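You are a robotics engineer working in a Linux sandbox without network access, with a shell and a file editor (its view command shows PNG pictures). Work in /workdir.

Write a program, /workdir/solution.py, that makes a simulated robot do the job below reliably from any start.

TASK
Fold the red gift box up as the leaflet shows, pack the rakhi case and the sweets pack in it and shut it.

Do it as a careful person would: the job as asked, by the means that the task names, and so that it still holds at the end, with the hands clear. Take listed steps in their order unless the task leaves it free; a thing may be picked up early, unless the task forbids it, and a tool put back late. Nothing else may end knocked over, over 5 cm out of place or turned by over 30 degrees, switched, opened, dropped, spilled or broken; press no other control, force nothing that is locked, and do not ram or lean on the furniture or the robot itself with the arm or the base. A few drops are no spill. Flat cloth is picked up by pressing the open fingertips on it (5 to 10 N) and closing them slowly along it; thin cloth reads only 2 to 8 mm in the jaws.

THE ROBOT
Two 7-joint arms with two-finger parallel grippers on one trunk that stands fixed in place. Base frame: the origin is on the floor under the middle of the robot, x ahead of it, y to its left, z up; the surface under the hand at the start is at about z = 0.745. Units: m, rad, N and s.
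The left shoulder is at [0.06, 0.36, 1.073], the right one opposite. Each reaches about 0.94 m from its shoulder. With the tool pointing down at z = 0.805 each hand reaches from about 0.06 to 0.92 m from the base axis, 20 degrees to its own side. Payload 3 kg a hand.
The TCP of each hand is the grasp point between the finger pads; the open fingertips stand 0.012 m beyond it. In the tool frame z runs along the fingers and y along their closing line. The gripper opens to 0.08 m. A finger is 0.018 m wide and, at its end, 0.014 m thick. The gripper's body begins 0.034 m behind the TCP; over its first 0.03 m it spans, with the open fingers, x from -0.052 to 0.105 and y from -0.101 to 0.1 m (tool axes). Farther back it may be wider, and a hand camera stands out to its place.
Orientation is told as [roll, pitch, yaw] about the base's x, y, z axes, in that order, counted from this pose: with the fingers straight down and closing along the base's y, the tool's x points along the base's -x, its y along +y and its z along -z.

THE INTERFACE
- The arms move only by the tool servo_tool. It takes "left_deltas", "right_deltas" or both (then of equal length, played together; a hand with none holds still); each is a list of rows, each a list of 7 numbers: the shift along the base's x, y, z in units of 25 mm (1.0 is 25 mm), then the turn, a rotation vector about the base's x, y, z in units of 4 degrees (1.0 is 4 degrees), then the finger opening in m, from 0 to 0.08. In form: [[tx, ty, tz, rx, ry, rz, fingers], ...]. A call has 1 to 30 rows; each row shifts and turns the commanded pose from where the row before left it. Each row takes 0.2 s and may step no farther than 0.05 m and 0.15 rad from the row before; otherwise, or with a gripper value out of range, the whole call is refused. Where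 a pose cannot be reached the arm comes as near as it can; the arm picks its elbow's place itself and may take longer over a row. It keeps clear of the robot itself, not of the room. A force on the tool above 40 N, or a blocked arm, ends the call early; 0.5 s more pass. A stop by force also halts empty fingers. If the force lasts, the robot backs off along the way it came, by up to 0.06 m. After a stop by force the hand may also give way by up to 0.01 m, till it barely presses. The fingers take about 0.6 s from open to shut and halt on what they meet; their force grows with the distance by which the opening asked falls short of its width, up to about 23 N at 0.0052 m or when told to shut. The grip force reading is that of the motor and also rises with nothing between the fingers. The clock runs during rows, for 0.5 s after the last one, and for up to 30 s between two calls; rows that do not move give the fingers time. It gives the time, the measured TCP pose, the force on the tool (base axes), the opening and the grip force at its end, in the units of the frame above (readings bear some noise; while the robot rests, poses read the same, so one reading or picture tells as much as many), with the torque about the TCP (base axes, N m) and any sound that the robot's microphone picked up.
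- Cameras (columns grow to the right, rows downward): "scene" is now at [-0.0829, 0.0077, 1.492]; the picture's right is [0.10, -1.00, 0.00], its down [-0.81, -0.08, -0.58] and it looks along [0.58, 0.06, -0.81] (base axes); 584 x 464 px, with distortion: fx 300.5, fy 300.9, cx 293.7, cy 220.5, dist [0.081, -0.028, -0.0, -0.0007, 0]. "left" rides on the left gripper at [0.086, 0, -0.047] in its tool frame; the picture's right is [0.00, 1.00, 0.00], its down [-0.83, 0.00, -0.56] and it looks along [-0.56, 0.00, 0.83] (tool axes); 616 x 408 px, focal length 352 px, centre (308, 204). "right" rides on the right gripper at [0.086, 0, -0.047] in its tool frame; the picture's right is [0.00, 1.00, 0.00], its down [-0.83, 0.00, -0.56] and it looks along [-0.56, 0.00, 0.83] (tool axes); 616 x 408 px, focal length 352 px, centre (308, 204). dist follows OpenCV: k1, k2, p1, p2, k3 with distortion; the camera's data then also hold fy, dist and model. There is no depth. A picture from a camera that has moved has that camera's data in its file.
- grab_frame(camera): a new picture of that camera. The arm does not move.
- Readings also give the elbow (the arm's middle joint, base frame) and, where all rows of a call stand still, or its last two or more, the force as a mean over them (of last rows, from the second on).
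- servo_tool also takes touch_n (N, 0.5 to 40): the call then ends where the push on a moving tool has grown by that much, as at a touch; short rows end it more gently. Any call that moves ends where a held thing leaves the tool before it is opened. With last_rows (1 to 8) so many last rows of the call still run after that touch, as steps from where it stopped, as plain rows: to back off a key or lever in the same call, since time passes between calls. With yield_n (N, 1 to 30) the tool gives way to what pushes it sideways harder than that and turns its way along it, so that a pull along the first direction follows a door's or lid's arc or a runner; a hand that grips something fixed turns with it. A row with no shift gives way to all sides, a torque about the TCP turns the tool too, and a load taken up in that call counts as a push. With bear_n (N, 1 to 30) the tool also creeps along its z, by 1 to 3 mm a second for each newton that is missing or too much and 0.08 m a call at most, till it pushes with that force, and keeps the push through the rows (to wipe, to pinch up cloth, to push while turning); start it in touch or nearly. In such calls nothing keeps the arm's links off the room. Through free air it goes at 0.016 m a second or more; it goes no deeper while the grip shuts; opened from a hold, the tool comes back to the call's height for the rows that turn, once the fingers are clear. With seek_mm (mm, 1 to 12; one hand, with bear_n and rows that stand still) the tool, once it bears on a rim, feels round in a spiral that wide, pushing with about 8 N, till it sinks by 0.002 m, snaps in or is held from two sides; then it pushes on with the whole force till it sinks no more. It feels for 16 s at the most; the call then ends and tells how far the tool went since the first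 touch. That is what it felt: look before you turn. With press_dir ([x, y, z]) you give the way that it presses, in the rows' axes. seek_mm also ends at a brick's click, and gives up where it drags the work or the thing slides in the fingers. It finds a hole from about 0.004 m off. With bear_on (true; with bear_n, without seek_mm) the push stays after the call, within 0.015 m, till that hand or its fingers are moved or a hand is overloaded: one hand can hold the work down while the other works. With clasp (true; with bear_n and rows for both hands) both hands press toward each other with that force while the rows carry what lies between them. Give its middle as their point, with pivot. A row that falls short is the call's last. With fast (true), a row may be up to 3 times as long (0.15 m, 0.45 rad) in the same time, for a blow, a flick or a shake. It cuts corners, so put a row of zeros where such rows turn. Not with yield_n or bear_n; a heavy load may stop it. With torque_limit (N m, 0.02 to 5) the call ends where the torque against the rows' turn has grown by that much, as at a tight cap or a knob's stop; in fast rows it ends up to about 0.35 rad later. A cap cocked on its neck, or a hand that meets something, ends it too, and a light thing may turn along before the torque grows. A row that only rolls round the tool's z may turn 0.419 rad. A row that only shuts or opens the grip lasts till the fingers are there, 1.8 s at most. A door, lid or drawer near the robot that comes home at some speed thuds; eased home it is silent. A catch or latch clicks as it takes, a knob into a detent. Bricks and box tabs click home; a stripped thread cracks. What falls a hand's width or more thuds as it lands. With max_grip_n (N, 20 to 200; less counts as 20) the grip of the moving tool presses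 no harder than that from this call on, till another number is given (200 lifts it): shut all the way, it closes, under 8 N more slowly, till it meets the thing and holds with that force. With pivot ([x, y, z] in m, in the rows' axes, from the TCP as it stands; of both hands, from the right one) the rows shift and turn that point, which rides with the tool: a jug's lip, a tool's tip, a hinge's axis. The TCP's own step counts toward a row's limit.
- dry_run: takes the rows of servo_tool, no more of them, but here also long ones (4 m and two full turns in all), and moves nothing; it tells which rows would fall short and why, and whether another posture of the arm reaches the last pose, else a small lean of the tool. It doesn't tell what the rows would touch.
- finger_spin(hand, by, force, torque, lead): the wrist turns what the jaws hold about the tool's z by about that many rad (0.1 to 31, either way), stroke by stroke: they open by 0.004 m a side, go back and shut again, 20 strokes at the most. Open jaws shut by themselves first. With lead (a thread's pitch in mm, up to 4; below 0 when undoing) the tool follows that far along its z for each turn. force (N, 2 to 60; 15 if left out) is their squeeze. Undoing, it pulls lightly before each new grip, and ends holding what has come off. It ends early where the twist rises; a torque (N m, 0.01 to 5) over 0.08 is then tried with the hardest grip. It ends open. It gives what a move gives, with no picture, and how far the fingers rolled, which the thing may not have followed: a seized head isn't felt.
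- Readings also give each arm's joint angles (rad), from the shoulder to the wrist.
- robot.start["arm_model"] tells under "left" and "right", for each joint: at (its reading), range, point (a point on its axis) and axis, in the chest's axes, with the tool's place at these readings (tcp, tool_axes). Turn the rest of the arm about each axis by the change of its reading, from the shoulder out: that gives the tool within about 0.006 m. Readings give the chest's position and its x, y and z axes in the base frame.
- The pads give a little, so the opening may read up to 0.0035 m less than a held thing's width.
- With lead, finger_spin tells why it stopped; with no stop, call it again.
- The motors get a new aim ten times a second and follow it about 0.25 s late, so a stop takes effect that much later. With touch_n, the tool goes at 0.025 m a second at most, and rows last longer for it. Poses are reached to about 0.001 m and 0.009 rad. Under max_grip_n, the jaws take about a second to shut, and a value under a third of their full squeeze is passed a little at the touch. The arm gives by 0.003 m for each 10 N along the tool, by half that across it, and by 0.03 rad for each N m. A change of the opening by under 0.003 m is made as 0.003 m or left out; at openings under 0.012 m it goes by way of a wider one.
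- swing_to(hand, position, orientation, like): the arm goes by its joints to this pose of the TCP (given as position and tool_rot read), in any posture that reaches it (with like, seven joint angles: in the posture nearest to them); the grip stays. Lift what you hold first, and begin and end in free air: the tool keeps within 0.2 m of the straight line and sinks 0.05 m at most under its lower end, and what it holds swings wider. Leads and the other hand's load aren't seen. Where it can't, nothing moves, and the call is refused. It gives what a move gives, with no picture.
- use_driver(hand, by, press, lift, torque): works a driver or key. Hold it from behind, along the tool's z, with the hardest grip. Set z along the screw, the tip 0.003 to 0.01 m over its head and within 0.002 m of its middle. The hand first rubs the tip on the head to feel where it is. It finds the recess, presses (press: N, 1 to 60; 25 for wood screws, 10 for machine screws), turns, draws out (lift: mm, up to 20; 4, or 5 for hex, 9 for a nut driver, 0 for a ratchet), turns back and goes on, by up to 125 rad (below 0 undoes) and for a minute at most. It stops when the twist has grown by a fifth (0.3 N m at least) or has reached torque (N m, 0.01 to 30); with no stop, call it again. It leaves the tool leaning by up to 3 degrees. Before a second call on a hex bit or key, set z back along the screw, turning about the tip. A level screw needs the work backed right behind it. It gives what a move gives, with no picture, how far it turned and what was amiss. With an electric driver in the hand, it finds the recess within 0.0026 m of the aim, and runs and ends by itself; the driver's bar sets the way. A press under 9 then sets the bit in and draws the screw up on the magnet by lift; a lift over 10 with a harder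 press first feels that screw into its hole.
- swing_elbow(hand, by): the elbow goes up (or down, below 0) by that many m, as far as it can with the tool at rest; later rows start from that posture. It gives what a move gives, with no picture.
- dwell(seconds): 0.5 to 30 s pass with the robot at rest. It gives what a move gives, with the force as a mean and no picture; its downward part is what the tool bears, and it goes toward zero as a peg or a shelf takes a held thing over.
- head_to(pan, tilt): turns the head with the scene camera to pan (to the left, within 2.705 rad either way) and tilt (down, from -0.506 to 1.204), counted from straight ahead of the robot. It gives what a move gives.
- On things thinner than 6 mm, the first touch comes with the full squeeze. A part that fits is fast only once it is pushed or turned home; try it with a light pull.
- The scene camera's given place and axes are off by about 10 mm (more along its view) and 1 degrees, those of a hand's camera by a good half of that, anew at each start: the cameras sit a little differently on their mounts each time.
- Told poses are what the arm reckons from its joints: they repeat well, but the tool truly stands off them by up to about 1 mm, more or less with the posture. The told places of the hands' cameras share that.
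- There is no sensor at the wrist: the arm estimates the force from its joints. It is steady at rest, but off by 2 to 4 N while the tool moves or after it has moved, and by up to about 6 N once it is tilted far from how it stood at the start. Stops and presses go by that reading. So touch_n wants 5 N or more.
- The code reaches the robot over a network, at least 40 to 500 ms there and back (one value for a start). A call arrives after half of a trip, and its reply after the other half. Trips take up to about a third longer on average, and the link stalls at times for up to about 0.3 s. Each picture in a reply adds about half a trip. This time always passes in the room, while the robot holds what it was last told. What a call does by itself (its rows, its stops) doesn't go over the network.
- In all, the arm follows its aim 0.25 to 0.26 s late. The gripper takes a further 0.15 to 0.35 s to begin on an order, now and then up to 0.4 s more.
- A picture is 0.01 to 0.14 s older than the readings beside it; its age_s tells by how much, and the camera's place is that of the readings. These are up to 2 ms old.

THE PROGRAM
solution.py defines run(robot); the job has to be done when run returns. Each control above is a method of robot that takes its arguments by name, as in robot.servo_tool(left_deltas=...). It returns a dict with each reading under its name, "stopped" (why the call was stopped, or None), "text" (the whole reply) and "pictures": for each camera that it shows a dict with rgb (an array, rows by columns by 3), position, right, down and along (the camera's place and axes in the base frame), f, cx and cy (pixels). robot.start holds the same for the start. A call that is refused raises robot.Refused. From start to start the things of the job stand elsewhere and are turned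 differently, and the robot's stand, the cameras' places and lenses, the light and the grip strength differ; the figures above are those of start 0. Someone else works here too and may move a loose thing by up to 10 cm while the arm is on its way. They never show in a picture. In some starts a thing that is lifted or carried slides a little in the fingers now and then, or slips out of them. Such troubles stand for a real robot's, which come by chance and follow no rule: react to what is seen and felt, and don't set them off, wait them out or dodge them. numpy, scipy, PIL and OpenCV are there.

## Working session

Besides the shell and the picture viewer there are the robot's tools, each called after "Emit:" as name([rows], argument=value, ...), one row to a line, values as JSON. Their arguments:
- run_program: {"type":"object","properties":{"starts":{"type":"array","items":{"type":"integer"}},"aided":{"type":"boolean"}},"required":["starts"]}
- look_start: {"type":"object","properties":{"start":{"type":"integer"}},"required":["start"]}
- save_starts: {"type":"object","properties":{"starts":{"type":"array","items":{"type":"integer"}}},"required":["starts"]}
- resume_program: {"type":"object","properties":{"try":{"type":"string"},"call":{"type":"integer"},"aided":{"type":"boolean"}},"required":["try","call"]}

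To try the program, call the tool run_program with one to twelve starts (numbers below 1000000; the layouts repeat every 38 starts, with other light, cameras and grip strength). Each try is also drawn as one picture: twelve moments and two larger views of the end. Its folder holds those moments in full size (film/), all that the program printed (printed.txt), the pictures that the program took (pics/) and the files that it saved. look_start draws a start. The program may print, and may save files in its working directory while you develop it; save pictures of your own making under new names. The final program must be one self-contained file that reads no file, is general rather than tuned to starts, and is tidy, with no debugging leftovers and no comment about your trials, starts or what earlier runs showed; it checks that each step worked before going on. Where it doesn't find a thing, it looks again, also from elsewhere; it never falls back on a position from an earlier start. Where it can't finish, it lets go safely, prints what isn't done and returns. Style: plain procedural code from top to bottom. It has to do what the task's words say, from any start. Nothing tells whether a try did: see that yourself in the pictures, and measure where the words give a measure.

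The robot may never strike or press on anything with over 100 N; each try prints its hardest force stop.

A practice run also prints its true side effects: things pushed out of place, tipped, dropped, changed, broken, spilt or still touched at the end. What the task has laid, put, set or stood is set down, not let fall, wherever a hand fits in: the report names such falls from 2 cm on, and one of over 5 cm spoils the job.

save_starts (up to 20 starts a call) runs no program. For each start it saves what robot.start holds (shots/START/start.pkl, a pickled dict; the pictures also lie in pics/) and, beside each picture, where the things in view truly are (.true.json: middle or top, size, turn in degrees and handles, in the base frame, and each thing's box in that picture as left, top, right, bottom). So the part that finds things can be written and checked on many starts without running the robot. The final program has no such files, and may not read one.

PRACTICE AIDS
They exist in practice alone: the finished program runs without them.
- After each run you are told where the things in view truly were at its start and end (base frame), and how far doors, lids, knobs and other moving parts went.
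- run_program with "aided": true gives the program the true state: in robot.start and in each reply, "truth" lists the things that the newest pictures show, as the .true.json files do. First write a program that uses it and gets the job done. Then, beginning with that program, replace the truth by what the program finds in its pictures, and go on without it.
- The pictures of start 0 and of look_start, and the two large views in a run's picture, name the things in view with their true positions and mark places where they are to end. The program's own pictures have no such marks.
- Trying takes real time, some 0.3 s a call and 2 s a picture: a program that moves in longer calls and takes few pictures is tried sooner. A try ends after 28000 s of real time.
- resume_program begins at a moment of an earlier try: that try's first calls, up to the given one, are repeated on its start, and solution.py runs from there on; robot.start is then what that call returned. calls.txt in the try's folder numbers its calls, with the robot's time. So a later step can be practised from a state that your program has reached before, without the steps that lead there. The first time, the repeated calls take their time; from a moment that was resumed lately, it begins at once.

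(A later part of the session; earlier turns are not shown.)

Emit:
run_program(starts=[44,49,52,53,54,55,56,58,60,66,69,74])

```text
start 44: the program ran to its end; ended at 1147 s after 609 calls; force stops 1, the hardest at 40 N; side effects: none; picture: runs/102_start44/film.png
truly, at the start (base frame, m): red gift box middle [0.469, -0.121, 0.746], turned -87.0 degrees; rakhi case middle [0.522, 0.162, 0.754], turned -49.0 degrees; red gift box inside top [0.471, -0.121, 0.748], turned -87.0 degrees; sweets pack middle [0.526, -0.333, 0.754], turned 44.0 degrees; red gift box right side middle [0.475, -0.225, 0.746], turned to 0.0 degrees (shut 90.0, open 0.0); red gift box right front ear middle [0.373, -0.23, 0.746], turned to -0.0 degrees (shut 90.0, open 0.0); red gift box right back ear middle [0.573, -0.22, 0.746], turned to 0.0 degrees (shut 90.0, open 0.0); red gift box left back ear middle [0.563, -0.012, 0.746], turned to 0.0 degrees (shut 90.0, open 0.0); red gift box left lid wing middle [0.66, -0.017, 0.746], turned to 0.0 degrees (shut 90.0, open 0.0); red gift box left side middle [0.464, -0.017, 0.746], turned to 0.0 degrees (shut 90.0, open 0.0); orange t-shirt middle [0.721, 0.355, 0.777], its own corners (two of the hem, then the upper outer ends) [[0.642, 0.35, 0.746], [0.714, 0.358, 0.746], [0.77, 0.256, 0.746], [0.666, 0.432, 0.746]], the middle of its top edge [0.805, 0.332, 0.75], 20% lying open; red gift box front wall middle [0.37, -0.126, 0.746], turned to -0.0 degrees (shut 90.0, open 0.0); red gift box wall top middle [0.344, -0.127, 0.746], turned to -0.0 degrees (shut 90.0, open 0.0); red gift box inner wall middle [0.319, -0.128, 0.746], turned to -0.0 degrees (shut 90.0, open 0.0); red gift box right lid wing middle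 [0.67, -0.205, 0.746], turned to 0.0 degrees (shut 90.0, open 0.0); red gift box back wall middle [0.568, -0.116, 0.746], turned to -0.0 degrees (shut 90.0, open 0.0)
truly, at the end (base frame, m): red gift box wall top middle [0.438, 0.134, 0.792], turned to 87.0 degrees (shut 90.0, open 0.0); red gift box lid flap middle [0.438, 0.126, 0.773], turned to 86.5 degrees (shut 90.0, open 0.0); red gift box front wall middle [0.438, 0.138, 0.769], turned to 89.3 degrees (shut 90.0, open 0.0); red gift box back wall middle [0.439, -0.017, 0.769], turned to 87.2 degrees (shut 90.0, open 0.0); red gift box inner wall middle [0.438, 0.131, 0.77], turned to 92.1 degrees (shut 90.0, open 0.0); red gift box lid middle [0.439, 0.054, 0.791], turned to 93.0 degrees (shut 90.0, open 0.0); red gift box left lid wing middle [0.514, 0.057, 0.774], turned to 93.6 degrees (shut 90.0, open 0.0); red gift box right lid wing middle [0.363, 0.056, 0.774], turned to 95.3 degrees (shut 90.0, open 0.0); red gift box left side middle [0.52, 0.062, 0.769], turned to 89.2 degrees (shut 90.0, open 0.0); red gift box right side middle [0.357, 0.06, 0.769], turned to 89.7 degrees (shut 90.0, open 0.0); orange t-shirt middle [0.721, 0.355, 0.777], its own corners (two of the hem, then the upper outer ends) [[0.642, 0.35, 0.746], [0.714, 0.358, 0.746], [0.77, 0.256, 0.746], [0.666, 0.432, 0.746]], the middle of its top edge [0.805, 0.332, 0.75], 20% lying open
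truly, parts that move: red gift box right side turns from 90 (shut) to 0 (open) degrees: 0 at the start, 0 to 150.2 on the way, 89.7 at the end; red gift box right front ear turns from 90 (shut) to 0 (open) degrees: -0 at the start, -43.1 to 152.8 on the way, 89.6 at the end; red gift box right back ear turns from 90 (shut) to 0 (open) degrees: 0 at the start, -43 to 157.2 on the way, 89.4 at the end; red gift box left back ear turns from 90 (shut) to 0 (open) degrees: 0 at the start, -33.4 to 156.9 on the way, 89.3 at the end; red gift box left lid wing turns from 90 (shut) to 0 (open) degrees: 0 at the start, 0 to 159.4 on the way, 93.6 at the end; red gift box left side turns from 90 (shut) to 0 (open) degrees: 0 at the start, 0 to 147.9 on the way, 89.2 at the end; red gift box front wall turns from 90 (shut) to 0 (open) degrees: -0 at the start, -0 to 90.6 on the way, 89.3 at the end; red gift box wall top turns from 90 (shut) to 0 (open) degrees: -0 at the start, -0 to 98.5 on the way, 87 at the end
Trouble while raising the sides: stopped in row 10 (left hand): the force on the tool passed its limit at 40 N (the readings are from after the stop); the commanded pose is now the measured one.
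The box is folded, packed and shut.

start 49: the program ran to its end; ended at 1315 s after 591 calls; force stops 0; side effects: none; picture: runs/102_start49/film.png
truly, at the start (base frame, m): red gift box middle [0.573, -0.068, 0.746], turned -95.0 degrees; rakhi case middle [0.587, 0.156, 0.754], turned 154.0 degrees; red gift box inside top [0.574, -0.069, 0.748], turned -95.0 degrees; sweets pack middle [0.607, -0.267, 0.754], turned -69.0 degrees; red gift box left front ear middle [0.479, 0.043, 0.746], turned to -0.0 degrees (shut 90.0, open 0.0); red gift box left side middle [0.581, 0.035, 0.746], turned to 0.0 degrees (shut 90.0, open 0.0); red gift box front wall middle [0.474, -0.061, 0.746], turned to -0.0 degrees (shut 90.0, open 0.0); red gift box right side middle [0.564, -0.172, 0.746], turned to 0.0 degrees (shut 90.0, open 0.0); red gift box wall top middle [0.448, -0.059, 0.746], turned to -0.0 degrees (shut 90.0, open 0.0); red gift box left back ear middle [0.679, 0.027, 0.746], turned to 0.0 degrees (shut 90.0, open 0.0); red gift box inner wall middle [0.422, -0.057, 0.746], turned to 0.0 degrees (shut 90.0, open 0.0); red gift box right front ear middle [0.463, -0.164, 0.746], turned to -0.0 degrees (shut 90.0, open 0.0); red gift box right back ear middle [0.663, -0.18, 0.746], turned to 0.0 degrees (shut 90.0, open 0.0); red gift box back wall middle [0.672, -0.076, 0.746], turned to -0.0 degrees (shut 90.0, open 0.0); red gift box right lid wing middle [0.761, -0.178, 0.746], turned to 0.0 degrees (shut 90.0, open 0.0); red gift box left lid wing middle [0.776, 0.01, 0.746], turned to 0.0 degrees (shut 90.0, open 0.0)
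truly, at the end (base frame, m): red gift box wall top middle [0.472, 0.135, 0.792], turned to 88.2 degrees (shut 90.0, open 0.0); red gift box lid flap middle [0.472, 0.126, 0.777], turned to 87.9 degrees (shut 90.0, open 0.0); red gift box front wall middle [0.472, 0.138, 0.769], turned to 89.3 degrees (shut 90.0, open 0.0); red gift box back wall middle [0.473, -0.017, 0.769], turned to 87.1 degrees (shut 90.0, open 0.0); red gift box inner wall middle [0.472, 0.131, 0.77], turned to 90.9 degrees (shut 90.0, open 0.0); red gift box lid middle [0.473, 0.054, 0.793], turned to 91.3 degrees (shut 90.0, open 0.0); red gift box right lid wing middle [0.396, 0.057, 0.776], turned to 91.5 degrees (shut 90.0, open 0.0); red gift box left lid wing middle [0.548, 0.057, 0.777], turned to 95.5 degrees (shut 90.0, open 0.0); red gift box left side middle [0.554, 0.061, 0.769], turned to 89.8 degrees (shut 90.0, open 0.0); red gift box right side middle [0.391, 0.061, 0.769], turned to 89.9 degrees (shut 90.0, open 0.0); orange t-shirt middle [0.771, 0.404, 0.777], its own corners (two of the hem, then the upper outer ends) [[0.692, 0.4, 0.746], [0.764, 0.408, 0.746], [0.82, 0.306, 0.746], [0.716, 0.481, 0.746]], the middle of its top edge [0.855, 0.382, 0.75], 20% lying open
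truly, parts that move: red gift box left front ear turns from 90 (shut) to 0 (open) degrees: -0 at the start, -40.7 to 151.4 on the way, 89.6 at the end; red gift box left side turns from 90 (shut) to 0 (open) degrees: 0 at the start, 0 to 149.6 on the way, 89.8 at the end; red gift box front wall turns from 90 (shut) to 0 (open) degrees: -0 at the start, -0 to 90.6 on the way, 89.3 at the end; red gift box right side turns from 90 (shut) to 0 (open) degrees: 0 at the start, 0 to 150.6 on the way, 89.9 at the end; red gift box wall top turns from 90 (shut) to 0 (open) degrees: -0 at the start, -0 to 98.5 on the way, 88.2 at the end; red gift box left back ear turns from 90 (shut) to 0 (open) degrees: 0 at the start, -40.7 to 157.8 on the way, 89.4 at the end; red gift box inner wall turns from 90 (shut) to 0 (open) degrees: 0 at the start, -0.1 to 108.2 on the way, 90.9 at the end; red gift box right front ear turns from 90 (shut) to 0 (open) degrees: -0 at the start, -44.5 to 151.6 on the way, 89.6 at the end
The box is folded, packed and shut.

start 52: the program ran to its end; ended at 1243 s after 599 calls; force stops 0; side effects: none; picture: runs/102_start52/film.png
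truly, at the start (base frame, m): red gift box middle [0.475, -0.02, 0.746], turned -89.0 degrees; rakhi case middle [0.553, 0.188, 0.754], turned -168.0 degrees; red gift box inside top [0.477, -0.02, 0.748], turned -89.0 degrees; sweets pack middle [0.553, -0.249, 0.754], turned 146.0 degrees; orange t-shirt middle [0.721, 0.405, 0.777], its own corners (two of the hem, then the upper outer ends) [[0.642, 0.4, 0.746], [0.714, 0.408, 0.746], [0.77, 0.306, 0.746], [0.666, 0.482, 0.746]], the middle of its top edge [0.805, 0.382, 0.75], 20% lying open; red gift box right back ear middle [0.576, -0.123, 0.746], turned to 0.0 degrees (shut 90.0, open 0.0); red gift box right lid wing middle [0.673, -0.111, 0.746], turned to 0.0 degrees (shut 90.0, open 0.0); red gift box right side middle [0.477, -0.125, 0.746], turned to 0.0 degrees (shut 90.0, open 0.0); red gift box left back ear middle [0.572, 0.085, 0.746], turned to 0.0 degrees (shut 90.0, open 0.0); red gift box left lid wing middle [0.67, 0.077, 0.746], turned to 0.0 degrees (shut 90.0, open 0.0); red gift box left side middle [0.474, 0.084, 0.746], turned to 0.0 degrees (shut 90.0, open 0.0); red gift box right front ear middle [0.375, -0.126, 0.746], turned to -0.0 degrees (shut 90.0, open 0.0); red gift box back wall middle [0.575, -0.019, 0.746], turned to -0.0 degrees (shut 90.0, open 0.0); red gift box lid middle [0.669, -0.017, 0.746], turned to 0.0 degrees (shut 90.0, open 0.0)
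truly, at the end (base frame, m): red gift box wall top middle [0.437, 0.133, 0.792], turned to 87.6 degrees (shut 90.0, open 0.0); red gift box back wall middle [0.437, -0.019, 0.769], turned to 87.2 degrees (shut 90.0, open 0.0); red gift box front wall middle [0.437, 0.136, 0.769], turned to 89.3 degrees (shut 90.0, open 0.0); red gift box lid flap middle [0.437, 0.124, 0.773], turned to 86.5 degrees (shut 90.0, open 0.0); red gift box inner wall middle [0.437, 0.129, 0.77], turned to 91.5 degrees (shut 90.0, open 0.0); red gift box lid middle [0.437, 0.052, 0.791], turned to 93.1 degrees (shut 90.0, open 0.0); red gift box left lid wing middle [0.514, 0.055, 0.774], turned to 92.5 degrees (shut 90.0, open 0.0); red gift box right lid wing middle [0.362, 0.055, 0.774], turned to 95.1 degrees (shut 90.0, open 0.0); red gift box left side middle [0.519, 0.059, 0.769], turned to 89.2 degrees (shut 90.0, open 0.0); red gift box right side middle [0.356, 0.059, 0.769], turned to 90.1 degrees (shut 90.0, open 0.0); orange t-shirt middle [0.721, 0.405, 0.777], its own corners (two of the hem, then the upper outer ends) [[0.642, 0.4, 0.746], [0.714, 0.408, 0.746], [0.77, 0.306, 0.746], [0.666, 0.482, 0.746]], the middle of its top edge [0.805, 0.382, 0.75], 20% lying open
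truly, parts that move: red gift box right back ear turns from 90 (shut) to 0 (open) degrees: 0 at the start, -41 to 157.1 on the way, 89.4 at the end; red gift box right lid wing turns from 90 (shut) to 0 (open) degrees: 0 at the start, 0 to 162 on the way, 95.1 at the end; red gift box right side turns from 90 (shut) to 0 (open) degrees: 0 at the start, 0 to 149.7 on the way, 90.1 at the end; red gift box left back ear turns from 90 (shut) to 0 (open) degrees: 0 at the start, -32.5 to 154.8 on the way, 89.3 at the end; red gift box left lid wing turns from 90 (shut) to 0 (open) degrees: 0 at the start, 0 to 157.2 on the way, 92.5 at the end; red gift box left side turns from 90 (shut) to 0 (open) degrees: 0 at the start, 0 to 147.7 on the way, 89.2 at the end; red gift box right front ear turns from 90 (shut) to 0 (open) degrees: -0 at the start, -41 to 149.5 on the way, 89.6 at the end; red gift box back wall turns from 90 (shut) to 0 (open) degrees: -0 at the start, -1.3 to 90.6 on the way, 87.2 at the end
The box is folded, packed and shut.

start 53: the program ran to its end; ended at 1118 s after 591 calls; force stops 0; side effects: none; picture: runs/102_start53/film.png
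truly, at the start (base frame, m): red gift box middle [0.534, -0.026, 0.746], turned -99.0 degrees; rakhi case middle [0.545, 0.276, 0.754], turned 127.0 degrees; red gift box inside top [0.536, -0.026, 0.748], turned -99.0 degrees; sweets pack middle [0.559, -0.245, 0.754], turned 36.0 degrees; red gift box right back ear middle [0.616, -0.144, 0.746], turned to 0.0 degrees (shut 90.0, open 0.0); red gift box right side middle [0.519, -0.129, 0.746], turned to 0.0 degrees (shut 90.0, open 0.0); red gift box right lid wing middle [0.714, -0.149, 0.746], turned to 0.0 degrees (shut 90.0, open 0.0); red gift box left side middle [0.55, 0.077, 0.746], turned to 0.0 degrees (shut 90.0, open 0.0); red gift box left back ear middle [0.648, 0.062, 0.746], turned to 0.0 degrees (shut 90.0, open 0.0); red gift box back wall middle [0.633, -0.041, 0.746], turned to -0.0 degrees (shut 90.0, open 0.0); red gift box left front ear middle [0.45, 0.092, 0.746], turned to -0.0 degrees (shut 90.0, open 0.0); red gift box lid middle [0.725, -0.055, 0.746], turned to 0.0 degrees (shut 90.0, open 0.0); red gift box right front ear middle [0.418, -0.113, 0.746], turned to -0.0 degrees (shut 90.0, open 0.0); red gift box left lid wing middle [0.743, 0.037, 0.746], turned to 0.0 degrees (shut 90.0, open 0.0); red gift box lid flap middle [0.814, -0.069, 0.746], turned to 0.0 degrees (shut 90.0, open 0.0); red gift box front wall middle [0.436, -0.011, 0.746], turned to -0.0 degrees (shut 90.0, open 0.0)
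truly, at the end (base frame, m): red gift box wall top middle [0.474, 0.134, 0.792], turned to 87.3 degrees (shut 90.0, open 0.0); red gift box lid flap middle [0.474, 0.126, 0.776], turned to 87.4 degrees (shut 90.0, open 0.0); red gift box front wall middle [0.474, 0.138, 0.769], turned to 89.3 degrees (shut 90.0, open 0.0); red gift box back wall middle [0.474, -0.017, 0.769], turned to 87.1 degrees (shut 90.0, open 0.0); red gift box inner wall middle [0.474, 0.131, 0.77], turned to 91.8 degrees (shut 90.0, open 0.0); red gift box lid middle [0.474, 0.054, 0.793], turned to 91.9 degrees (shut 90.0, open 0.0); red gift box right lid wing middle [0.398, 0.057, 0.776], turned to 94.0 degrees (shut 90.0, open 0.0); red gift box left lid wing middle [0.549, 0.057, 0.776], turned to 94.7 degrees (shut 90.0, open 0.0); red gift box left side middle [0.556, 0.061, 0.769], turned to 89.1 degrees (shut 90.0, open 0.0); red gift box right side middle [0.392, 0.061, 0.769], turned to 89.1 degrees (shut 90.0, open 0.0); orange t-shirt middle [0.771, 0.404, 0.777], its own corners (two of the hem, then the upper outer ends) [[0.692, 0.4, 0.746], [0.764, 0.408, 0.746], [0.82, 0.306, 0.746], [0.716, 0.481, 0.746]], the middle of its top edge [0.855, 0.382, 0.75], 20% lying open
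truly, parts that move: red gift box right back ear turns from 90 (shut) to 0 (open) degrees: 0 at the start, -28.4 to 155.2 on the way, 89.3 at the end; red gift box right side turns from 90 (shut) to 0 (open) degrees: 0 at the start, 0 to 146.8 on the way, 89.1 at the end; red gift box right lid wing turns from 90 (shut) to 0 (open) degrees: 0 at the start, 0 to 159.9 on the way, 94 at the end; red gift box left side turns from 90 (shut) to 0 (open) degrees: 0 at the start, 0 to 147.2 on the way, 89.1 at the end; red gift box left back ear turns from 90 (shut) to 0 (open) degrees: 0 at the start, -30.3 to 154.5 on the way, 89.3 at the end; red gift box back wall turns from 90 (shut) to 0 (open) degrees: -0 at the start, -1.7 to 90.6 on the way, 87.1 at the end; red gift box left front ear turns from 90 (shut) to 0 (open) degrees: -0 at the start, -30.4 to 147.6 on the way, 89.6 at the end; red gift box lid turns from 90 (shut) to 0 (open) degrees: 0 at the start, -1.2 to 91.9 on the way, 91.9 at the end
The box is folded, packed and shut.

start 54: the program ran to its end; ended at 1312 s after 628 calls; force stops 0; side effects: none; picture: runs/102_start54/film.png
truly, at the start (base frame, m): red gift box middle [0.588, 0.028, 0.746], turned 124.0 degrees; rakhi case middle [0.54, 0.318, 0.754], turned -112.0 degrees; red gift box inside top [0.586, 0.027, 0.748], turned 124.0 degrees; sweets pack middle [0.51, -0.196, 0.754], turned 36.0 degrees; orange t-shirt middle [0.721, 0.454, 0.777], its own corners (two of the hem, then the upper outer ends) [[0.642, 0.45, 0.746], [0.714, 0.458, 0.746], [0.77, 0.356, 0.746], [0.666, 0.531, 0.746]], the middle of its top edge [0.805, 0.432, 0.75], 20% lying open; red gift box left lid wing middle [0.479, -0.161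, 0.746], turned to 0.0 degrees (shut 90.0, open 0.0); red gift box left back ear middle [0.565, -0.114, 0.746], turned to 0.0 degrees (shut 90.0, open 0.0); red gift box lid middle [0.428, -0.082, 0.746], turned to 0.0 degrees (shut 90.0, open 0.0); red gift box right front ear middle [0.613, 0.171, 0.746], turned to -0.0 degrees (shut 90.0, open 0.0); red gift box back wall middle [0.506, -0.029, 0.746], turned to -0.0 degrees (shut 90.0, open 0.0); red gift box lid flap middle [0.354, -0.132, 0.746], turned to 0.0 degrees (shut 90.0, open 0.0); red gift box left side middle [0.647, -0.058, 0.746], turned to 0.0 degrees (shut 90.0, open 0.0); red gift box right side middle [0.529, 0.114, 0.746], turned to 0.0 degrees (shut 90.0, open 0.0); red gift box right lid wing middle [0.373, -0.006, 0.746], turned to 0.0 degrees (shut 90.0, open 0.0); red gift box inner wall middle [0.712, 0.113, 0.746], turned to 0.0 degrees (shut 90.0, open 0.0); red gift box wall top middle [0.691, 0.098, 0.746], turned to -0.0 degrees (shut 90.0, open 0.0)
truly, at the end (base frame, m): red gift box wall top middle [0.437, 0.135, 0.792], turned to 87.8 degrees (shut 90.0, open 0.0); red gift box lid flap middle [0.437, 0.127, 0.775], turned to 87.1 degrees (shut 90.0, open 0.0); red gift box front wall middle [0.437, 0.138, 0.769], turned to 89.3 degrees (shut 90.0, open 0.0); red gift box back wall middle [0.436, -0.016, 0.769], turned to 87.2 degrees (shut 90.0, open 0.0); red gift box inner wall middle [0.437, 0.131, 0.77], turned to 91.3 degrees (shut 90.0, open 0.0); red gift box lid middle [0.437, 0.054, 0.792], turned to 92.4 degrees (shut 90.0, open 0.0); red gift box left lid wing middle [0.512, 0.057, 0.775], turned to 94.8 degrees (shut 90.0, open 0.0); red gift box right lid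 wing middle [0.361, 0.058, 0.775], turned to 95.1 degrees (shut 90.0, open 0.0); red gift box left side middle [0.518, 0.061, 0.769], turned to 89.9 degrees (shut 90.0, open 0.0); red gift box right side middle [0.355, 0.062, 0.769], turned to 89.1 degrees (shut 90.0, open 0.0); orange t-shirt middle [0.721, 0.454, 0.777], its own corners (two of the hem, then the upper outer ends) [[0.642, 0.45, 0.746], [0.714, 0.458, 0.746], [0.77, 0.356, 0.746], [0.666, 0.531, 0.746]], the middle of its top edge [0.805, 0.432, 0.75], 20% lying open
truly, parts that move: red gift box left lid wing turns from 90 (shut) to 0 (open) degrees: 0 at the start, 0 to 160.9 on the way, 94.8 at the end; red gift box left back ear turns from 90 (shut) to 0 (open) degrees: 0 at the start, -45.1 to 155.4 on the way, 89.4 at the end; red gift box lid turns from 90 (shut) to 0 (open) degrees: 0 at the start, -1 to 92.4 on the way, 92.4 at the end; red gift box right front ear turns from 90 (shut) to 0 (open) degrees: -0 at the start, -30.6 to 150.1 on the way, 89.6 at the end; red gift box back wall turns from 90 (shut) to 0 (open) degrees: -0 at the start, -1.4 to 90.6 on the way, 87.2 at the end; red gift box lid flap turns from 90 (shut) to 0 (open) degrees: 0 at the start, 0 to 105.5 on the way, 87.1 at the end; red gift box left side turns from 90 (shut) to 0 (open) degrees: 0 at the start, 0 to 150.7 on the way, 89.9 at the end; red gift box right side turns from 90 (shut) to 0 (open) degrees: 0 at the start, 0 to 147.2 on the way, 89.1 at the end
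The box is folded, packed and shut.

start 55: the program ran to its end; ended at 1340 s after 594 calls; force stops 0; side effects: none; picture: runs/102_start55/film.png
truly, at the start (base frame, m): red gift box middle [0.537, 0.01, 0.746], turned -75.0 degrees; rakhi case middle [0.573, 0.309, 0.754], turned 91.0 degrees; red gift box inside top [0.538, 0.01, 0.748], turned -75.0 degrees; sweets pack middle [0.575, -0.242, 0.754], turned -21.0 degrees; red gift box right side middle [0.564, -0.091, 0.746], turned to 0.0 degrees (shut 90.0, open 0.0); red gift box right front ear middle [0.466, -0.117, 0.746], turned to -0.0 degrees (shut 90.0, open 0.0); red gift box right back ear middle [0.659, -0.064, 0.746], turned to 0.0 degrees (shut 90.0, open 0.0); red gift box left lid wing middle [0.701, 0.153, 0.746], turned to 0.0 degrees (shut 90.0, open 0.0); red gift box left back ear middle [0.604, 0.136, 0.746], turned to 0.0 degrees (shut 90.0, open 0.0); red gift box front wall middle [0.441, -0.016, 0.746], turned to -0.0 degrees (shut 90.0, open 0.0); red gift box wall top middle [0.416, -0.023, 0.746], turned to -0.0 degrees (shut 90.0, open 0.0); red gift box inner wall middle [0.392, -0.03, 0.746], turned to 0.0 degrees (shut 90.0, open 0.0); red gift box back wall middle [0.633, 0.036, 0.746], turned to -0.0 degrees (shut 90.0, open 0.0); orange t-shirt middle [0.771, 0.455, 0.777], its own corners (two of the hem, then the upper outer ends) [[0.692, 0.45, 0.746], [0.764, 0.458, 0.746], [0.82, 0.356, 0.746], [0.716, 0.532, 0.746]], the middle of its top edge [0.855, 0.432, 0.75], 20% lying open; red gift box left side middle [0.509, 0.11, 0.746], turned to 0.0 degrees (shut 90.0, open 0.0); red gift box right lid wing middle [0.751, -0.029, 0.746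], turned to 0.0 degrees (shut 90.0, open 0.0)
truly, at the end (base frame, m): red gift box wall top middle [0.473, 0.133, 0.792], turned to 88.0 degrees (shut 90.0, open 0.0); red gift box lid flap middle [0.473, 0.125, 0.773], turned to 86.7 degrees (shut 90.0, open 0.0); red gift box front wall middle [0.473, 0.136, 0.769], turned to 89.3 degrees (shut 90.0, open 0.0); red gift box back wall middle [0.472, -0.018, 0.769], turned to 87.2 degrees (shut 90.0, open 0.0); red gift box inner wall middle [0.473, 0.129, 0.77], turned to 91.1 degrees (shut 90.0, open 0.0); red gift box lid middle [0.473, 0.052, 0.791], turned to 92.8 degrees (shut 90.0, open 0.0); red gift box left lid wing middle [0.548, 0.055, 0.774], turned to 94.6 degrees (shut 90.0, open 0.0); red gift box right lid wing middle [0.398, 0.056, 0.775], turned to 97.1 degrees (shut 90.0, open 0.0); red gift box right side middle [0.391, 0.06, 0.769], turned to 89.5 degrees (shut 90.0, open 0.0); red gift box left side middle [0.554, 0.059, 0.769], turned to 89.6 degrees (shut 90.0, open 0.0); orange t-shirt middle [0.771, 0.455, 0.777], its own corners (two of the hem, then the upper outer ends) [[0.692, 0.45, 0.746], [0.764, 0.458, 0.746], [0.82, 0.356, 0.746], [0.716, 0.532, 0.746]], the middle of its top edge [0.855, 0.432, 0.75], 20% lying open
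truly, parts that move: red gift box right side turns from 90 (shut) to 0 (open) degrees: 0 at the start, 0 to 149 on the way, 89.5 at the end; red gift box right front ear turns from 90 (shut) to 0 (open) degrees: -0 at the start, -38.5 to 151 on the way, 89.6 at the end; red gift box right back ear turns from 90 (shut) to 0 (open) degrees: 0 at the start, -38.4 to 155.4 on the way, 89.4 at the end; red gift box left lid wing turns from 90 (shut) to 0 (open) degrees: 0 at the start, 0 to 160.3 on the way, 94.6 at the end; red gift box left back ear turns from 90 (shut) to 0 (open) degrees: 0 at the start, -38.6 to 154.6 on the way, 89.4 at the end; red gift box front wall turns from 90 (shut) to 0 (open) degrees: -0 at the start, -0 to 90.6 on the way, 89.3 at the end; red gift box wall top turns from 90 (shut) to 0 (open) degrees: -0 at the start, -0 to 98.4 on the way, 88 at the end; red gift box inner wall turns from 90 (shut) to 0 (open) degrees: 0 at the start, -0.3 to 108.7 on the way, 91.1 at the end
The box is folded, packed and shut.

start 56: the program ran to its end; ended at 1103 s after 595 calls; force stops 0; side effects: none; picture: runs/102_start56/film.png
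truly, at the start (base frame, m): red gift box middle [0.576, -0.016, 0.746], turned -88.0 degrees; rakhi case middle [0.564, 0.202, 0.754], turned -160.0 degrees; red gift box inside top [0.578, -0.015, 0.748], turned -88.0 degrees; sweets pack middle [0.564, -0.25, 0.754], turned -33.0 degrees; red gift box left side middle [0.572, 0.089, 0.746], turned to 0.0 degrees (shut 90.0, open 0.0); red gift box left back ear middle [0.67, 0.092, 0.746], turned to 0.0 degrees (shut 90.0, open 0.0); red gift box left front ear middle [0.47, 0.084, 0.746], turned to -0.0 degrees (shut 90.0, open 0.0); red gift box right side middle [0.58, -0.12, 0.746], turned to 0.0 degrees (shut 90.0, open 0.0); red gift box right front ear middle [0.478, -0.124, 0.746], turned to -0.0 degrees (shut 90.0, open 0.0); red gift box back wall middle [0.675, -0.012, 0.746], turned to -0.0 degrees (shut 90.0, open 0.0); red gift box left lid wing middle [0.768, 0.086, 0.746], turned to 0.0 degrees (shut 90.0, open 0.0); red gift box front wall middle [0.477, -0.02, 0.746], turned to -0.0 degrees (shut 90.0, open 0.0); red gift box right back ear middle [0.679, -0.115, 0.746], turned to 0.0 degrees (shut 90.0, open 0.0); red gift box wall top middle [0.451, -0.021, 0.746], turned to -0.0 degrees (shut 90.0, open 0.0); red gift box inner wall middle [0.425, -0.022, 0.746], turned to 0.0 degrees (shut 90.0, open 0.0); red gift box lid middle [0.769, -0.008, 0.746], turned to 0.0 degrees (shut 90.0, open 0.0)
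truly, at the end (base frame, m): red gift box wall top middle [0.473, 0.135, 0.792], turned to 87.5 degrees (shut 90.0, open 0.0); red gift box lid flap middle [0.473, 0.126, 0.776], turned to 87.6 degrees (shut 90.0, open 0.0); red gift box front wall middle [0.473, 0.138, 0.769], turned to 89.3 degrees (shut 90.0, open 0.0); red gift box back wall middle [0.473, -0.017, 0.769], turned to 87.1 degrees (shut 90.0, open 0.0); red gift box inner wall middle [0.473, 0.131, 0.77], turned to 91.6 degrees (shut 90.0, open 0.0); red gift box lid middle [0.473, 0.054, 0.793], turned to 91.7 degrees (shut 90.0, open 0.0); red gift box right lid wing middle [0.396, 0.057, 0.776], turned to 92.7 degrees (shut 90.0, open 0.0); red gift box left lid wing middle [0.549, 0.057, 0.776], turned to 93.6 degrees (shut 90.0, open 0.0); red gift box right side middle [0.391, 0.061, 0.769], turned to 89.9 degrees (shut 90.0, open 0.0); red gift box left side middle [0.555, 0.061, 0.769], turned to 89.1 degrees (shut 90.0, open 0.0); orange t-shirt middle [0.771, 0.405, 0.777], its own corners (two of the hem, then the upper outer ends) [[0.692, 0.4, 0.746], [0.764, 0.408, 0.746], [0.82, 0.306, 0.746], [0.716, 0.482, 0.746]], the middle of its top edge [0.855, 0.382, 0.75], 20% lying open
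truly, parts that move: red gift box left side turns from 90 (shut) to 0 (open) degrees: 0 at the start, 0 to 146.5 on the way, 89.1 at the end; red gift box left back ear turns from 90 (shut) to 0 (open) degrees: 0 at the start, -27.9 to 157.7 on the way, 89.3 at the end; red gift box left front ear turns from 90 (shut) to 0 (open) degrees: -0 at the start, -27.9 to 148.2 on the way, 89.6 at the end; red gift box right side turns from 90 (shut) to 0 (open) degrees: 0 at the start, 0 to 151.1 on the way, 89.9 at the end; red gift box right front ear turns from 90 (shut) to 0 (open) degrees: -0 at the start, -46.4 to 148.7 on the way, 89.6 at the end; red gift box back wall turns from 90 (shut) to 0 (open) degrees: -0 at the start, -1.8 to 90.6 on the way, 87.1 at the end; red gift box left lid wing turns from 90 (shut) to 0 (open) degrees: 0 at the start, 0 to 159.5 on the way, 93.6 at the end; red gift box front wall turns from 90 (shut) to 0 (open) degrees: -0 at the start, -0 to 90.6 on the way, 89.3 at the end
The box is folded, packed and shut.

start 58: the program ran to its end; ended at 1154 s after 597 calls; force stops 0; side effects: none; picture: runs/102_start58/film.png
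truly, at the start (base frame, m): red gift box middle [0.453, -0.032, 0.746], turned -84.0 degrees; rakhi case middle [0.439, 0.257, 0.754], turned -37.0 degrees; red gift box inside top [0.454, -0.031, 0.748], turned -84.0 degrees; sweets pack middle [0.458, -0.212, 0.754], turned 159.0 degrees; red gift box left lid wing middle [0.638, 0.082, 0.746], turned to 0.0 degrees (shut 90.0, open 0.0); red gift box left back ear middle [0.54, 0.082, 0.746], turned to 0.0 degrees (shut 90.0, open 0.0); red gift box right back ear middle [0.561, -0.125, 0.746], turned to 0.0 degrees (shut 90.0, open 0.0); red gift box right side middle [0.463, -0.135, 0.746], turned to 0.0 degrees (shut 90.0, open 0.0); red gift box left side middle [0.442, 0.072, 0.746], turned to 0.0 degrees (shut 90.0, open 0.0); red gift box right lid wing middle [0.657, -0.106, 0.746], turned to 0.0 degrees (shut 90.0, open 0.0); red gift box right front ear middle [0.362, -0.145, 0.746], turned to -0.0 degrees (shut 90.0, open 0.0); red gift box lid middle [0.645, -0.012, 0.746], turned to 0.0 degrees (shut 90.0, open 0.0); red gift box back wall middle [0.551, -0.022, 0.746], turned to -0.0 degrees (shut 90.0, open 0.0); red gift box lid flap middle [0.734, -0.004, 0.746], turned to 0.0 degrees (shut 90.0, open 0.0); orange t-shirt middle [0.671, 0.454, 0.777], its own corners (two of the hem, then the upper outer ends) [[0.592, 0.45, 0.746], [0.664, 0.458, 0.746], [0.72, 0.356, 0.746], [0.616, 0.531, 0.746]], the middle of its top edge [0.755, 0.432, 0.75], 20% lying open; gift box leaflet middle [0.895, 0.019, 0.878], turned -95.0 degrees
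truly, at the end (base frame, m): red gift box wall top middle [0.439, 0.134, 0.792], turned to 88.3 degrees (shut 90.0, open 0.0); red gift box lid flap middle [0.439, 0.126, 0.774], turned to 87.0 degrees (shut 90.0, open 0.0); red gift box front wall middle [0.439, 0.137, 0.769], turned to 89.3 degrees (shut 90.0, open 0.0); red gift box inner wall middle [0.439, 0.13, 0.77], turned to 90.7 degrees (shut 90.0, open 0.0); red gift box back wall middle [0.438, -0.017, 0.769], turned to 87.2 degrees (shut 90.0, open 0.0); red gift box lid middle [0.439, 0.053, 0.792], turned to 92.5 degrees (shut 90.0, open 0.0); red gift box right lid wing middle [0.363, 0.057, 0.775], turned to 95.3 degrees (shut 90.0, open 0.0); red gift box left lid wing middle [0.514, 0.056, 0.775], turned to 94.1 degrees (shut 90.0, open 0.0); red gift box right side middle [0.357, 0.061, 0.769], turned to 89.9 degrees (shut 90.0, open 0.0); red gift box left side middle [0.52, 0.06, 0.769], turned to 90.0 degrees (shut 90.0, open 0.0); orange t-shirt middle [0.671, 0.454, 0.777], its own corners (two of the hem, then the upper outer ends) [[0.592, 0.45, 0.746], [0.664, 0.458, 0.746], [0.72, 0.356, 0.746], [0.616, 0.531, 0.746]], the middle of its top edge [0.755, 0.432, 0.75], 20% lying open
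truly, parts that move: red gift box left lid wing turns from 90 (shut) to 0 (open) degrees: 0 at the start, 0 to 160 on the way, 94.1 at the end; red gift box left back ear turns from 90 (shut) to 0 (open) degrees: 0 at the start, -38.2 to 158.1 on the way, 89.4 at the end; red gift box right back ear turns from 90 (shut) to 0 (open) degrees: 0 at the start, -42.2 to 156.2 on the way, 89.4 at the end; red gift box right side turns from 90 (shut) to 0 (open) degrees: 0 at the start, 0 to 150 on the way, 89.9 at the end; red gift box left side turns from 90 (shut) to 0 (open) degrees: 0 at the start, 0 to 149 on the way, 90 at the end; red gift box right lid wing turns from 90 (shut) to 0 (open) degrees: 0 at the start, 0 to 162.2 on the way, 95.3 at the end; red gift box right front ear turns from 90 (shut) to 0 (open) degrees: -0 at the start, -42.2 to 151.9 on the way, 89.6 at the end; red gift box lid turns from 90 (shut) to 0 (open) degrees: 0 at the start, -1.1 to 92.5 on the way, 92.5 at the end
The box is folded, packed and shut.

start 60: the program ran to its end; ended at 1262 s after 653 calls; force stops 1, the hardest at 40 N; side effects: none; picture: runs/102_start60/film.png
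truly, at the start (base frame, m): red gift box middle [0.568, -0.075, 0.746], turned -62.0 degrees; rakhi case middle [0.61, 0.304, 0.754], turned -78.0 degrees; red gift box inside top [0.57, -0.074, 0.748], turned -62.0 degrees; sweets pack middle [0.645, -0.256, 0.754], turned 82.0 degrees; red gift box left back ear middle [0.607, 0.063, 0.746], turned to 0.0 degrees (shut 90.0, open 0.0); red gift box left lid wing middle [0.698, 0.1, 0.746], turned to 0.0 degrees (shut 90.0, open 0.0); red gift box left side middle [0.52, 0.017, 0.746], turned to 0.0 degrees (shut 90.0, open 0.0); red gift box right front ear middle [0.527, -0.215, 0.746], turned to -0.0 degrees (shut 90.0, open 0.0); red gift box inner wall middle [0.435, -0.146, 0.746], turned to 0.0 degrees (shut 90.0, open 0.0); red gift box lid middle [0.739, 0.015, 0.746], turned to 0.0 degrees (shut 90.0, open 0.0); red gift box back wall middle [0.656, -0.029, 0.746], turned to -0.0 degrees (shut 90.0, open 0.0); red gift box wall top middle [0.457, -0.134, 0.746], turned to -0.0 degrees (shut 90.0, open 0.0); red gift box front wall middle [0.48, -0.122, 0.746], turned to -0.0 degrees (shut 90.0, open 0.0); red gift box lid flap middle [0.818, 0.057, 0.746], turned to 0.0 degrees (shut 90.0, open 0.0); red gift box right side middle [0.617, -0.167, 0.746], turned to 0.0 degrees (shut 90.0, open 0.0); red gift box left front ear middle [0.43, -0.031, 0.746], turned to -0.0 degrees (shut 90.0, open 0.0)
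truly, at the end (base frame, m): red gift box wall top middle [0.526, 0.135, 0.792], turned to 87.3 degrees (shut 90.0, open 0.0); red gift box lid flap middle [0.526, 0.127, 0.773], turned to 86.5 degrees (shut 90.0, open 0.0); red gift box front wall middle [0.526, 0.138, 0.769], turned to 89.3 degrees (shut 90.0, open 0.0); red gift box back wall middle [0.526, -0.016, 0.769], turned to 87.2 degrees (shut 90.0, open 0.0); red gift box inner wall middle [0.526, 0.131, 0.77], turned to 91.7 degrees (shut 90.0, open 0.0); red gift box lid middle [0.526, 0.054, 0.791], turned to 93.0 degrees (shut 90.0, open 0.0); red gift box left lid wing middle [0.601, 0.057, 0.774], turned to 95.7 degrees (shut 90.0, open 0.0); red gift box right lid wing middle [0.449, 0.057, 0.774], turned to 92.2 degrees (shut 90.0, open 0.0); red gift box left side middle [0.607, 0.061, 0.769], turned to 89.8 degrees (shut 90.0, open 0.0); red gift box right side middle [0.444, 0.061, 0.769], turned to 89.9 degrees (shut 90.0, open 0.0); orange t-shirt middle [0.821, 0.454, 0.777], its own corners (two of the hem, then the upper outer ends) [[0.742, 0.45, 0.746], [0.814, 0.458, 0.746], [0.87, 0.356, 0.746], [0.766, 0.531, 0.746]], the middle of its top edge [0.905, 0.432, 0.75], 20% lying open
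truly, parts that move: red gift box left back ear turns from 90 (shut) to 0 (open) degrees: 0 at the start, -45.9 to 156.6 on the way, 89.4 at the end; red gift box left lid wing turns from 90 (shut) to 0 (open) degrees: 0 at the start, 0 to 162.8 on the way, 95.7 at the end; red gift box left side turns from 90 (shut) to 0 (open) degrees: 0 at the start, 0 to 150.9 on the way, 89.8 at the end; red gift box right front ear turns from 90 (shut) to 0 (open) degrees: -0 at the start, -47.4 to 154.8 on the way, 89.6 at the end; red gift box inner wall turns from 90 (shut) to 0 (open) degrees: 0 at the start, -0.2 to 108.8 on the way, 91.7 at the end; red gift box lid turns from 90 (shut) to 0 (open) degrees: 0 at the start, -1.4 to 93 on the way, 93 at the end; red gift box back wall turns from 90 (shut) to 0 (open) degrees: -0 at the start, -1.5 to 90.6 on the way, 87.2 at the end; red gift box wall top turns from 90 (shut) to 0 (open) degrees: -0 at the start, -0 to 98.5 on the way, 87.3 at the end
Trouble while rolling the front wall: stopped in row 1 (left hand): the force on the tool passed its limit at 40 N (the readings are from after the stop); the commanded pose is now the measured one.
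The box is folded, packed and shut.

start 66: the program ran to its end; ended at 1208 s after 592 calls; force stops 0; side effects: none; picture: runs/102_start66/film.png
truly, at the start (base frame, m): red gift box middle [0.448, -0.032, 0.746], turned -123.0 degrees; rakhi case middle [0.478, 0.246, 0.754], turned 172.0 degrees; red gift box inside top [0.45, -0.033, 0.748], turned -123.0 degrees; sweets pack middle [0.444, -0.319, 0.754], turned -96.0 degrees; red gift box left front ear middle [0.419, 0.111, 0.746], turned to -0.0 degrees (shut 90.0, open 0.0); red gift box left side middle [0.504, 0.056, 0.746], turned to 0.0 degrees (shut 90.0, open 0.0); red gift box right back ear middle [0.476, -0.172, 0.746], turned to 0.0 degrees (shut 90.0, open 0.0); red gift box right lid wing middle [0.563, -0.216, 0.746], turned to 0.0 degrees (shut 90.0, open 0.0); red gift box left back ear middle [0.587, 0.003, 0.746], turned to 0.0 degrees (shut 90.0, open 0.0); red gift box right side middle [0.392, -0.119, 0.746], turned to 0.0 degrees (shut 90.0, open 0.0); red gift box lid middle [0.611, -0.136, 0.746], turned to 0.0 degrees (shut 90.0, open 0.0); red gift box back wall middle [0.532, -0.085, 0.746], turned to -0.0 degrees (shut 90.0, open 0.0); red gift box front wall middle [0.365, 0.022, 0.746], turned to -0.0 degrees (shut 90.0, open 0.0); red gift box wall top middle [0.343, 0.036, 0.746], turned to -0.0 degrees (shut 90.0, open 0.0); orange t-shirt middle [0.671, 0.404, 0.777], its own corners (two of the hem, then the upper outer ends) [[0.592, 0.4, 0.746], [0.664, 0.408, 0.746], [0.72, 0.306, 0.746], [0.616, 0.481, 0.746]], the middle of its top edge [0.755, 0.382, 0.75], 20% lying open; red gift box inner wall middle [0.321, 0.049, 0.746], turned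 to 0.0 degrees (shut 90.0, open 0.0)
truly, at the end (base frame, m): red gift box wall top middle [0.439, 0.136, 0.792], turned to 88.5 degrees (shut 90.0, open 0.0); red gift box back wall middle [0.439, -0.015, 0.769], turned to 87.2 degrees (shut 90.0, open 0.0); red gift box front wall middle [0.439, 0.139, 0.769], turned to 89.3 degrees (shut 90.0, open 0.0); red gift box lid flap middle [0.439, 0.128, 0.772], turned to 86.2 degrees (shut 90.0, open 0.0); red gift box inner wall middle [0.439, 0.132, 0.77], turned to 90.6 degrees (shut 90.0, open 0.0); red gift box lid middle [0.439, 0.055, 0.791], turned to 93.3 degrees (shut 90.0, open 0.0); red gift box left lid wing middle [0.515, 0.058, 0.774], turned to 93.9 degrees (shut 90.0, open 0.0); red gift box right lid wing middle [0.364, 0.058, 0.774], turned to 95.6 degrees (shut 90.0, open 0.0); red gift box right side middle [0.358, 0.062, 0.769], turned to 90.2 degrees (shut 90.0, open 0.0); red gift box left side middle [0.521, 0.062, 0.769], turned to 89.7 degrees (shut 90.0, open 0.0); orange t-shirt middle [0.671, 0.404, 0.777], its own corners (two of the hem, then the upper outer ends) [[0.592, 0.4, 0.746], [0.664, 0.408, 0.746], [0.72, 0.306, 0.746], [0.616, 0.481, 0.746]], the middle of its top edge [0.755, 0.382, 0.75], 20% lying open
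truly, parts that move: red gift box left front ear turns from 90 (shut) to 0 (open) degrees: -0 at the start, -33.8 to 148.3 on the way, 89.6 at the end; red gift box left side turns from 90 (shut) to 0 (open) degrees: 0 at the start, 0 to 147.9 on the way, 89.7 at the end; red gift box right back ear turns from 90 (shut) to 0 (open) degrees: 0 at the start, -43.8 to 158.1 on the way, 89.4 at the end; red gift box right lid wing turns from 90 (shut) to 0 (open) degrees: 0 at the start, 0 to 162.5 on the way, 95.6 at the end; red gift box left back ear turns from 90 (shut) to 0 (open) degrees: 0 at the start, -33.7 to 152.3 on the way, 89.4 at the end; red gift box right side turns from 90 (shut) to 0 (open) degrees: 0 at the start, 0 to 150.4 on the way, 90.2 at the end; red gift box lid turns from 90 (shut) to 0 (open) degrees: 0 at the start, -1.1 to 93.3 on the way, 93.3 at the end; red gift box back wall turns from 90 (shut) to 0 (open) degrees: -0 at the start, -1.9 to 90.5 on the way, 87.2 at the end
The box is folded, packed and shut.

start 69: the program ran to its end; ended at 1283 s after 592 calls; force stops 0; side effects: none; picture: runs/102_start69/film.png
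truly, at the start (base frame, m): red gift box middle [0.573, 0.021, 0.746], turned -102.0 degrees; rakhi case middle [0.531, 0.249, 0.754], turned 91.0 degrees; red gift box inside top [0.575, 0.02, 0.748], turned -102.0 degrees; sweets pack middle [0.537, -0.184, 0.754], turned 26.0 degrees; red gift box left side middle [0.594, 0.123, 0.746], turned to 0.0 degrees (shut 90.0, open 0.0); red gift box left front ear middle [0.495, 0.143, 0.746], turned to -0.0 degrees (shut 90.0, open 0.0); red gift box left back ear middle [0.691, 0.102, 0.746], turned to 0.0 degrees (shut 90.0, open 0.0); orange t-shirt middle [0.771, 0.454, 0.777], its own corners (two of the hem, then the upper outer ends) [[0.692, 0.45, 0.746], [0.764, 0.458, 0.746], [0.82, 0.356, 0.746], [0.716, 0.531, 0.746]], the middle of its top edge [0.855, 0.432, 0.75], 20% lying open; red gift box right back ear middle [0.649, -0.101, 0.746], turned to 0.0 degrees (shut 90.0, open 0.0); red gift box right lid wing middle [0.746, -0.111, 0.746], turned to 0.0 degrees (shut 90.0, open 0.0); red gift box front wall middle [0.476, 0.041, 0.746], turned to -0.0 degrees (shut 90.0, open 0.0); red gift box right side middle [0.552, -0.081, 0.746], turned to 0.0 degrees (shut 90.0, open 0.0); red gift box left lid wing middle [0.784, 0.073, 0.746], turned to 0.0 degrees (shut 90.0, open 0.0); red gift box wall top middle [0.451, 0.046, 0.746], turned to -0.0 degrees (shut 90.0, open 0.0); red gift box back wall middle [0.671, 0.0, 0.746], turned to -0.0 degrees (shut 90.0, open 0.0); red gift box inner wall middle [0.426, 0.051, 0.746], turned to 0.0 degrees (shut 90.0, open 0.0)
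truly, at the end (base frame, m): red gift box wall top middle [0.473, 0.134, 0.792], turned to 87.7 degrees (shut 90.0, open 0.0); red gift box lid flap middle [0.473, 0.125, 0.775], turned to 87.1 degrees (shut 90.0, open 0.0); red gift box front wall middle [0.473, 0.137, 0.769], turned to 89.3 degrees (shut 90.0, open 0.0); red gift box back wall middle [0.473, -0.018, 0.769], turned to 87.2 degrees (shut 90.0, open 0.0); red gift box inner wall middle [0.473, 0.13, 0.77], turned to 91.4 degrees (shut 90.0, open 0.0); red gift box lid middle [0.473, 0.053, 0.792], turned to 92.3 degrees (shut 90.0, open 0.0); red gift box right lid wing middle [0.398, 0.056, 0.775], turned to 95.1 degrees (shut 90.0, open 0.0); red gift box left lid wing middle [0.549, 0.056, 0.775], turned to 94.5 degrees (shut 90.0, open 0.0); red gift box left side middle [0.555, 0.06, 0.769], turned to 89.7 degrees (shut 90.0, open 0.0); red gift box right side middle [0.392, 0.06, 0.769], turned to 90.2 degrees (shut 90.0, open 0.0); orange t-shirt middle [0.771, 0.454, 0.777], its own corners (two of the hem, then the upper outer ends) [[0.692, 0.45, 0.746], [0.764, 0.458, 0.746], [0.82, 0.356, 0.746], [0.716, 0.531, 0.746]], the middle of its top edge [0.855, 0.432, 0.75], 20% lying open
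truly, parts that move: red gift box left side turns from 90 (shut) to 0 (open) degrees: 0 at the start, 0 to 148.3 on the way, 89.7 at the end; red gift box left front ear turns from 90 (shut) to 0 (open) degrees: -0 at the start, -35.5 to 149.4 on the way, 89.6 at the end; red gift box left back ear turns from 90 (shut) to 0 (open) degrees: 0 at the start, -35.4 to 154.8 on the way, 89.4 at the end; red gift box right back ear turns from 90 (shut) to 0 (open) degrees: 0 at the start, -41.5 to 156.9 on the way, 89.4 at the end; red gift box right lid wing turns from 90 (shut) to 0 (open) degrees: 0 at the start, 0 to 161.4 on the way, 95.1 at the end; red gift box front wall turns from 90 (shut) to 0 (open) degrees: -0 at the start, -0.4 to 90.6 on the way, 89.3 at the end; red gift box right side turns from 90 (shut) to 0 (open) degrees: 0 at the start, 0 to 149.8 on the way, 90.2 at the end; red gift box left lid wing turns from 90 (shut) to 0 (open) degrees: 0 at the start, 0 to 160.5 on the way, 94.5 at the end
The box is folded, packed and shut.

start 74: the program ran to its end; ended at 1216 s after 593 calls; force stops 0; side effects: none; picture: runs/102_start74/film.png
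truly, at the start (base frame, m): red gift box middle [0.576, 0.01, 0.746], turned -118.0 degrees; rakhi case middle [0.551, 0.295, 0.754], turned -1.0 degrees; red gift box inside top [0.578, 0.009, 0.748], turned -118.0 degrees; sweets pack middle [0.579, -0.226, 0.754], turned -136.0 degrees; red gift box right side middle [0.527, -0.082, 0.746], turned to 0.0 degrees (shut 90.0, open 0.0); red gift box right back ear middle [0.614, -0.128, 0.746], turned to 0.0 degrees (shut 90.0, open 0.0); red gift box right front ear middle [0.437, -0.034, 0.746], turned to -0.0 degrees (shut 90.0, open 0.0); red gift box right lid wing middle [0.705, -0.166, 0.746], turned to 0.0 degrees (shut 90.0, open 0.0); red gift box back wall middle [0.664, -0.037, 0.746], turned to -0.0 degrees (shut 90.0, open 0.0); red gift box front wall middle [0.489, 0.057, 0.746], turned to -0.0 degrees (shut 90.0, open 0.0); red gift box lid middle [0.747, -0.081, 0.746], turned to 0.0 degrees (shut 90.0, open 0.0); red gift box left front ear middle [0.536, 0.15, 0.746], turned to -0.0 degrees (shut 90.0, open 0.0); red gift box wall top middle [0.466, 0.069, 0.746], turned to -0.0 degrees (shut 90.0, open 0.0); red gift box inner wall middle [0.444, 0.081, 0.746], turned to 0.0 degrees (shut 90.0, open 0.0); red gift box lid flap middle [0.825, -0.124, 0.746], turned to 0.0 degrees (shut 90.0, open 0.0); red gift box left side middle [0.626, 0.102, 0.746], turned to 0.0 degrees (shut 90.0, open 0.0)
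truly, at the end (base frame, m): red gift box wall top middle [0.471, 0.134, 0.792], turned to 88.1 degrees (shut 90.0, open 0.0); red gift box lid flap middle [0.471, 0.126, 0.775], turned to 87.1 degrees (shut 90.0, open 0.0); red gift box front wall middle [0.471, 0.138, 0.769], turned to 89.3 degrees (shut 90.0, open 0.0); red gift box inner wall middle [0.471, 0.131, 0.77], turned to 91.0 degrees (shut 90.0, open 0.0); red gift box back wall middle [0.471, -0.017, 0.769], turned to 87.1 degrees (shut 90.0, open 0.0); red gift box lid middle [0.471, 0.054, 0.792], turned to 92.4 degrees (shut 90.0, open 0.0); red gift box left lid wing middle [0.547, 0.056, 0.775], turned to 94.4 degrees (shut 90.0, open 0.0); red gift box right lid wing middle [0.395, 0.057, 0.775], turned to 92.6 degrees (shut 90.0, open 0.0); red gift box right side middle [0.39, 0.061, 0.769], turned to 90.0 degrees (shut 90.0, open 0.0); red gift box left side middle [0.553, 0.061, 0.769], turned to 89.7 degrees (shut 90.0, open 0.0)
truly, parts that move: red gift box right side turns from 90 (shut) to 0 (open) degrees: 0 at the start, 0 to 149.9 on the way, 90 at the end; red gift box right back ear turns from 90 (shut) to 0 (open) degrees: 0 at the start, -41.9 to 154.2 on the way, 89.4 at the end; red gift box right front ear turns from 90 (shut) to 0 (open) degrees: -0 at the start, -42 to 149.9 on the way, 89.6 at the end; red gift box right lid wing turns from 90 (shut) to 0 (open) degrees: 0 at the start, 0 to 157.4 on the way, 92.6 at the end; red gift box back wall turns from 90 (shut) to 0 (open) degrees: -0 at the start, -1.6 to 90.6 on the way, 87.1 at the end; red gift box front wall turns from 90 (shut) to 0 (open) degrees: -0 at the start, -0 to 90.6 on the way, 89.3 at the end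; red gift box lid turns from 90 (shut) to 0 (open) degrees: 0 at the start, -0.9 to 92.4 on the way, 92.4 at the end; red gift box left front ear turns from 90 (shut) to 0 (open) degrees: -0 at the start, -38.6 to 150.1 on the way, 89.6 at the end
The box is folded, packed and shut.
```

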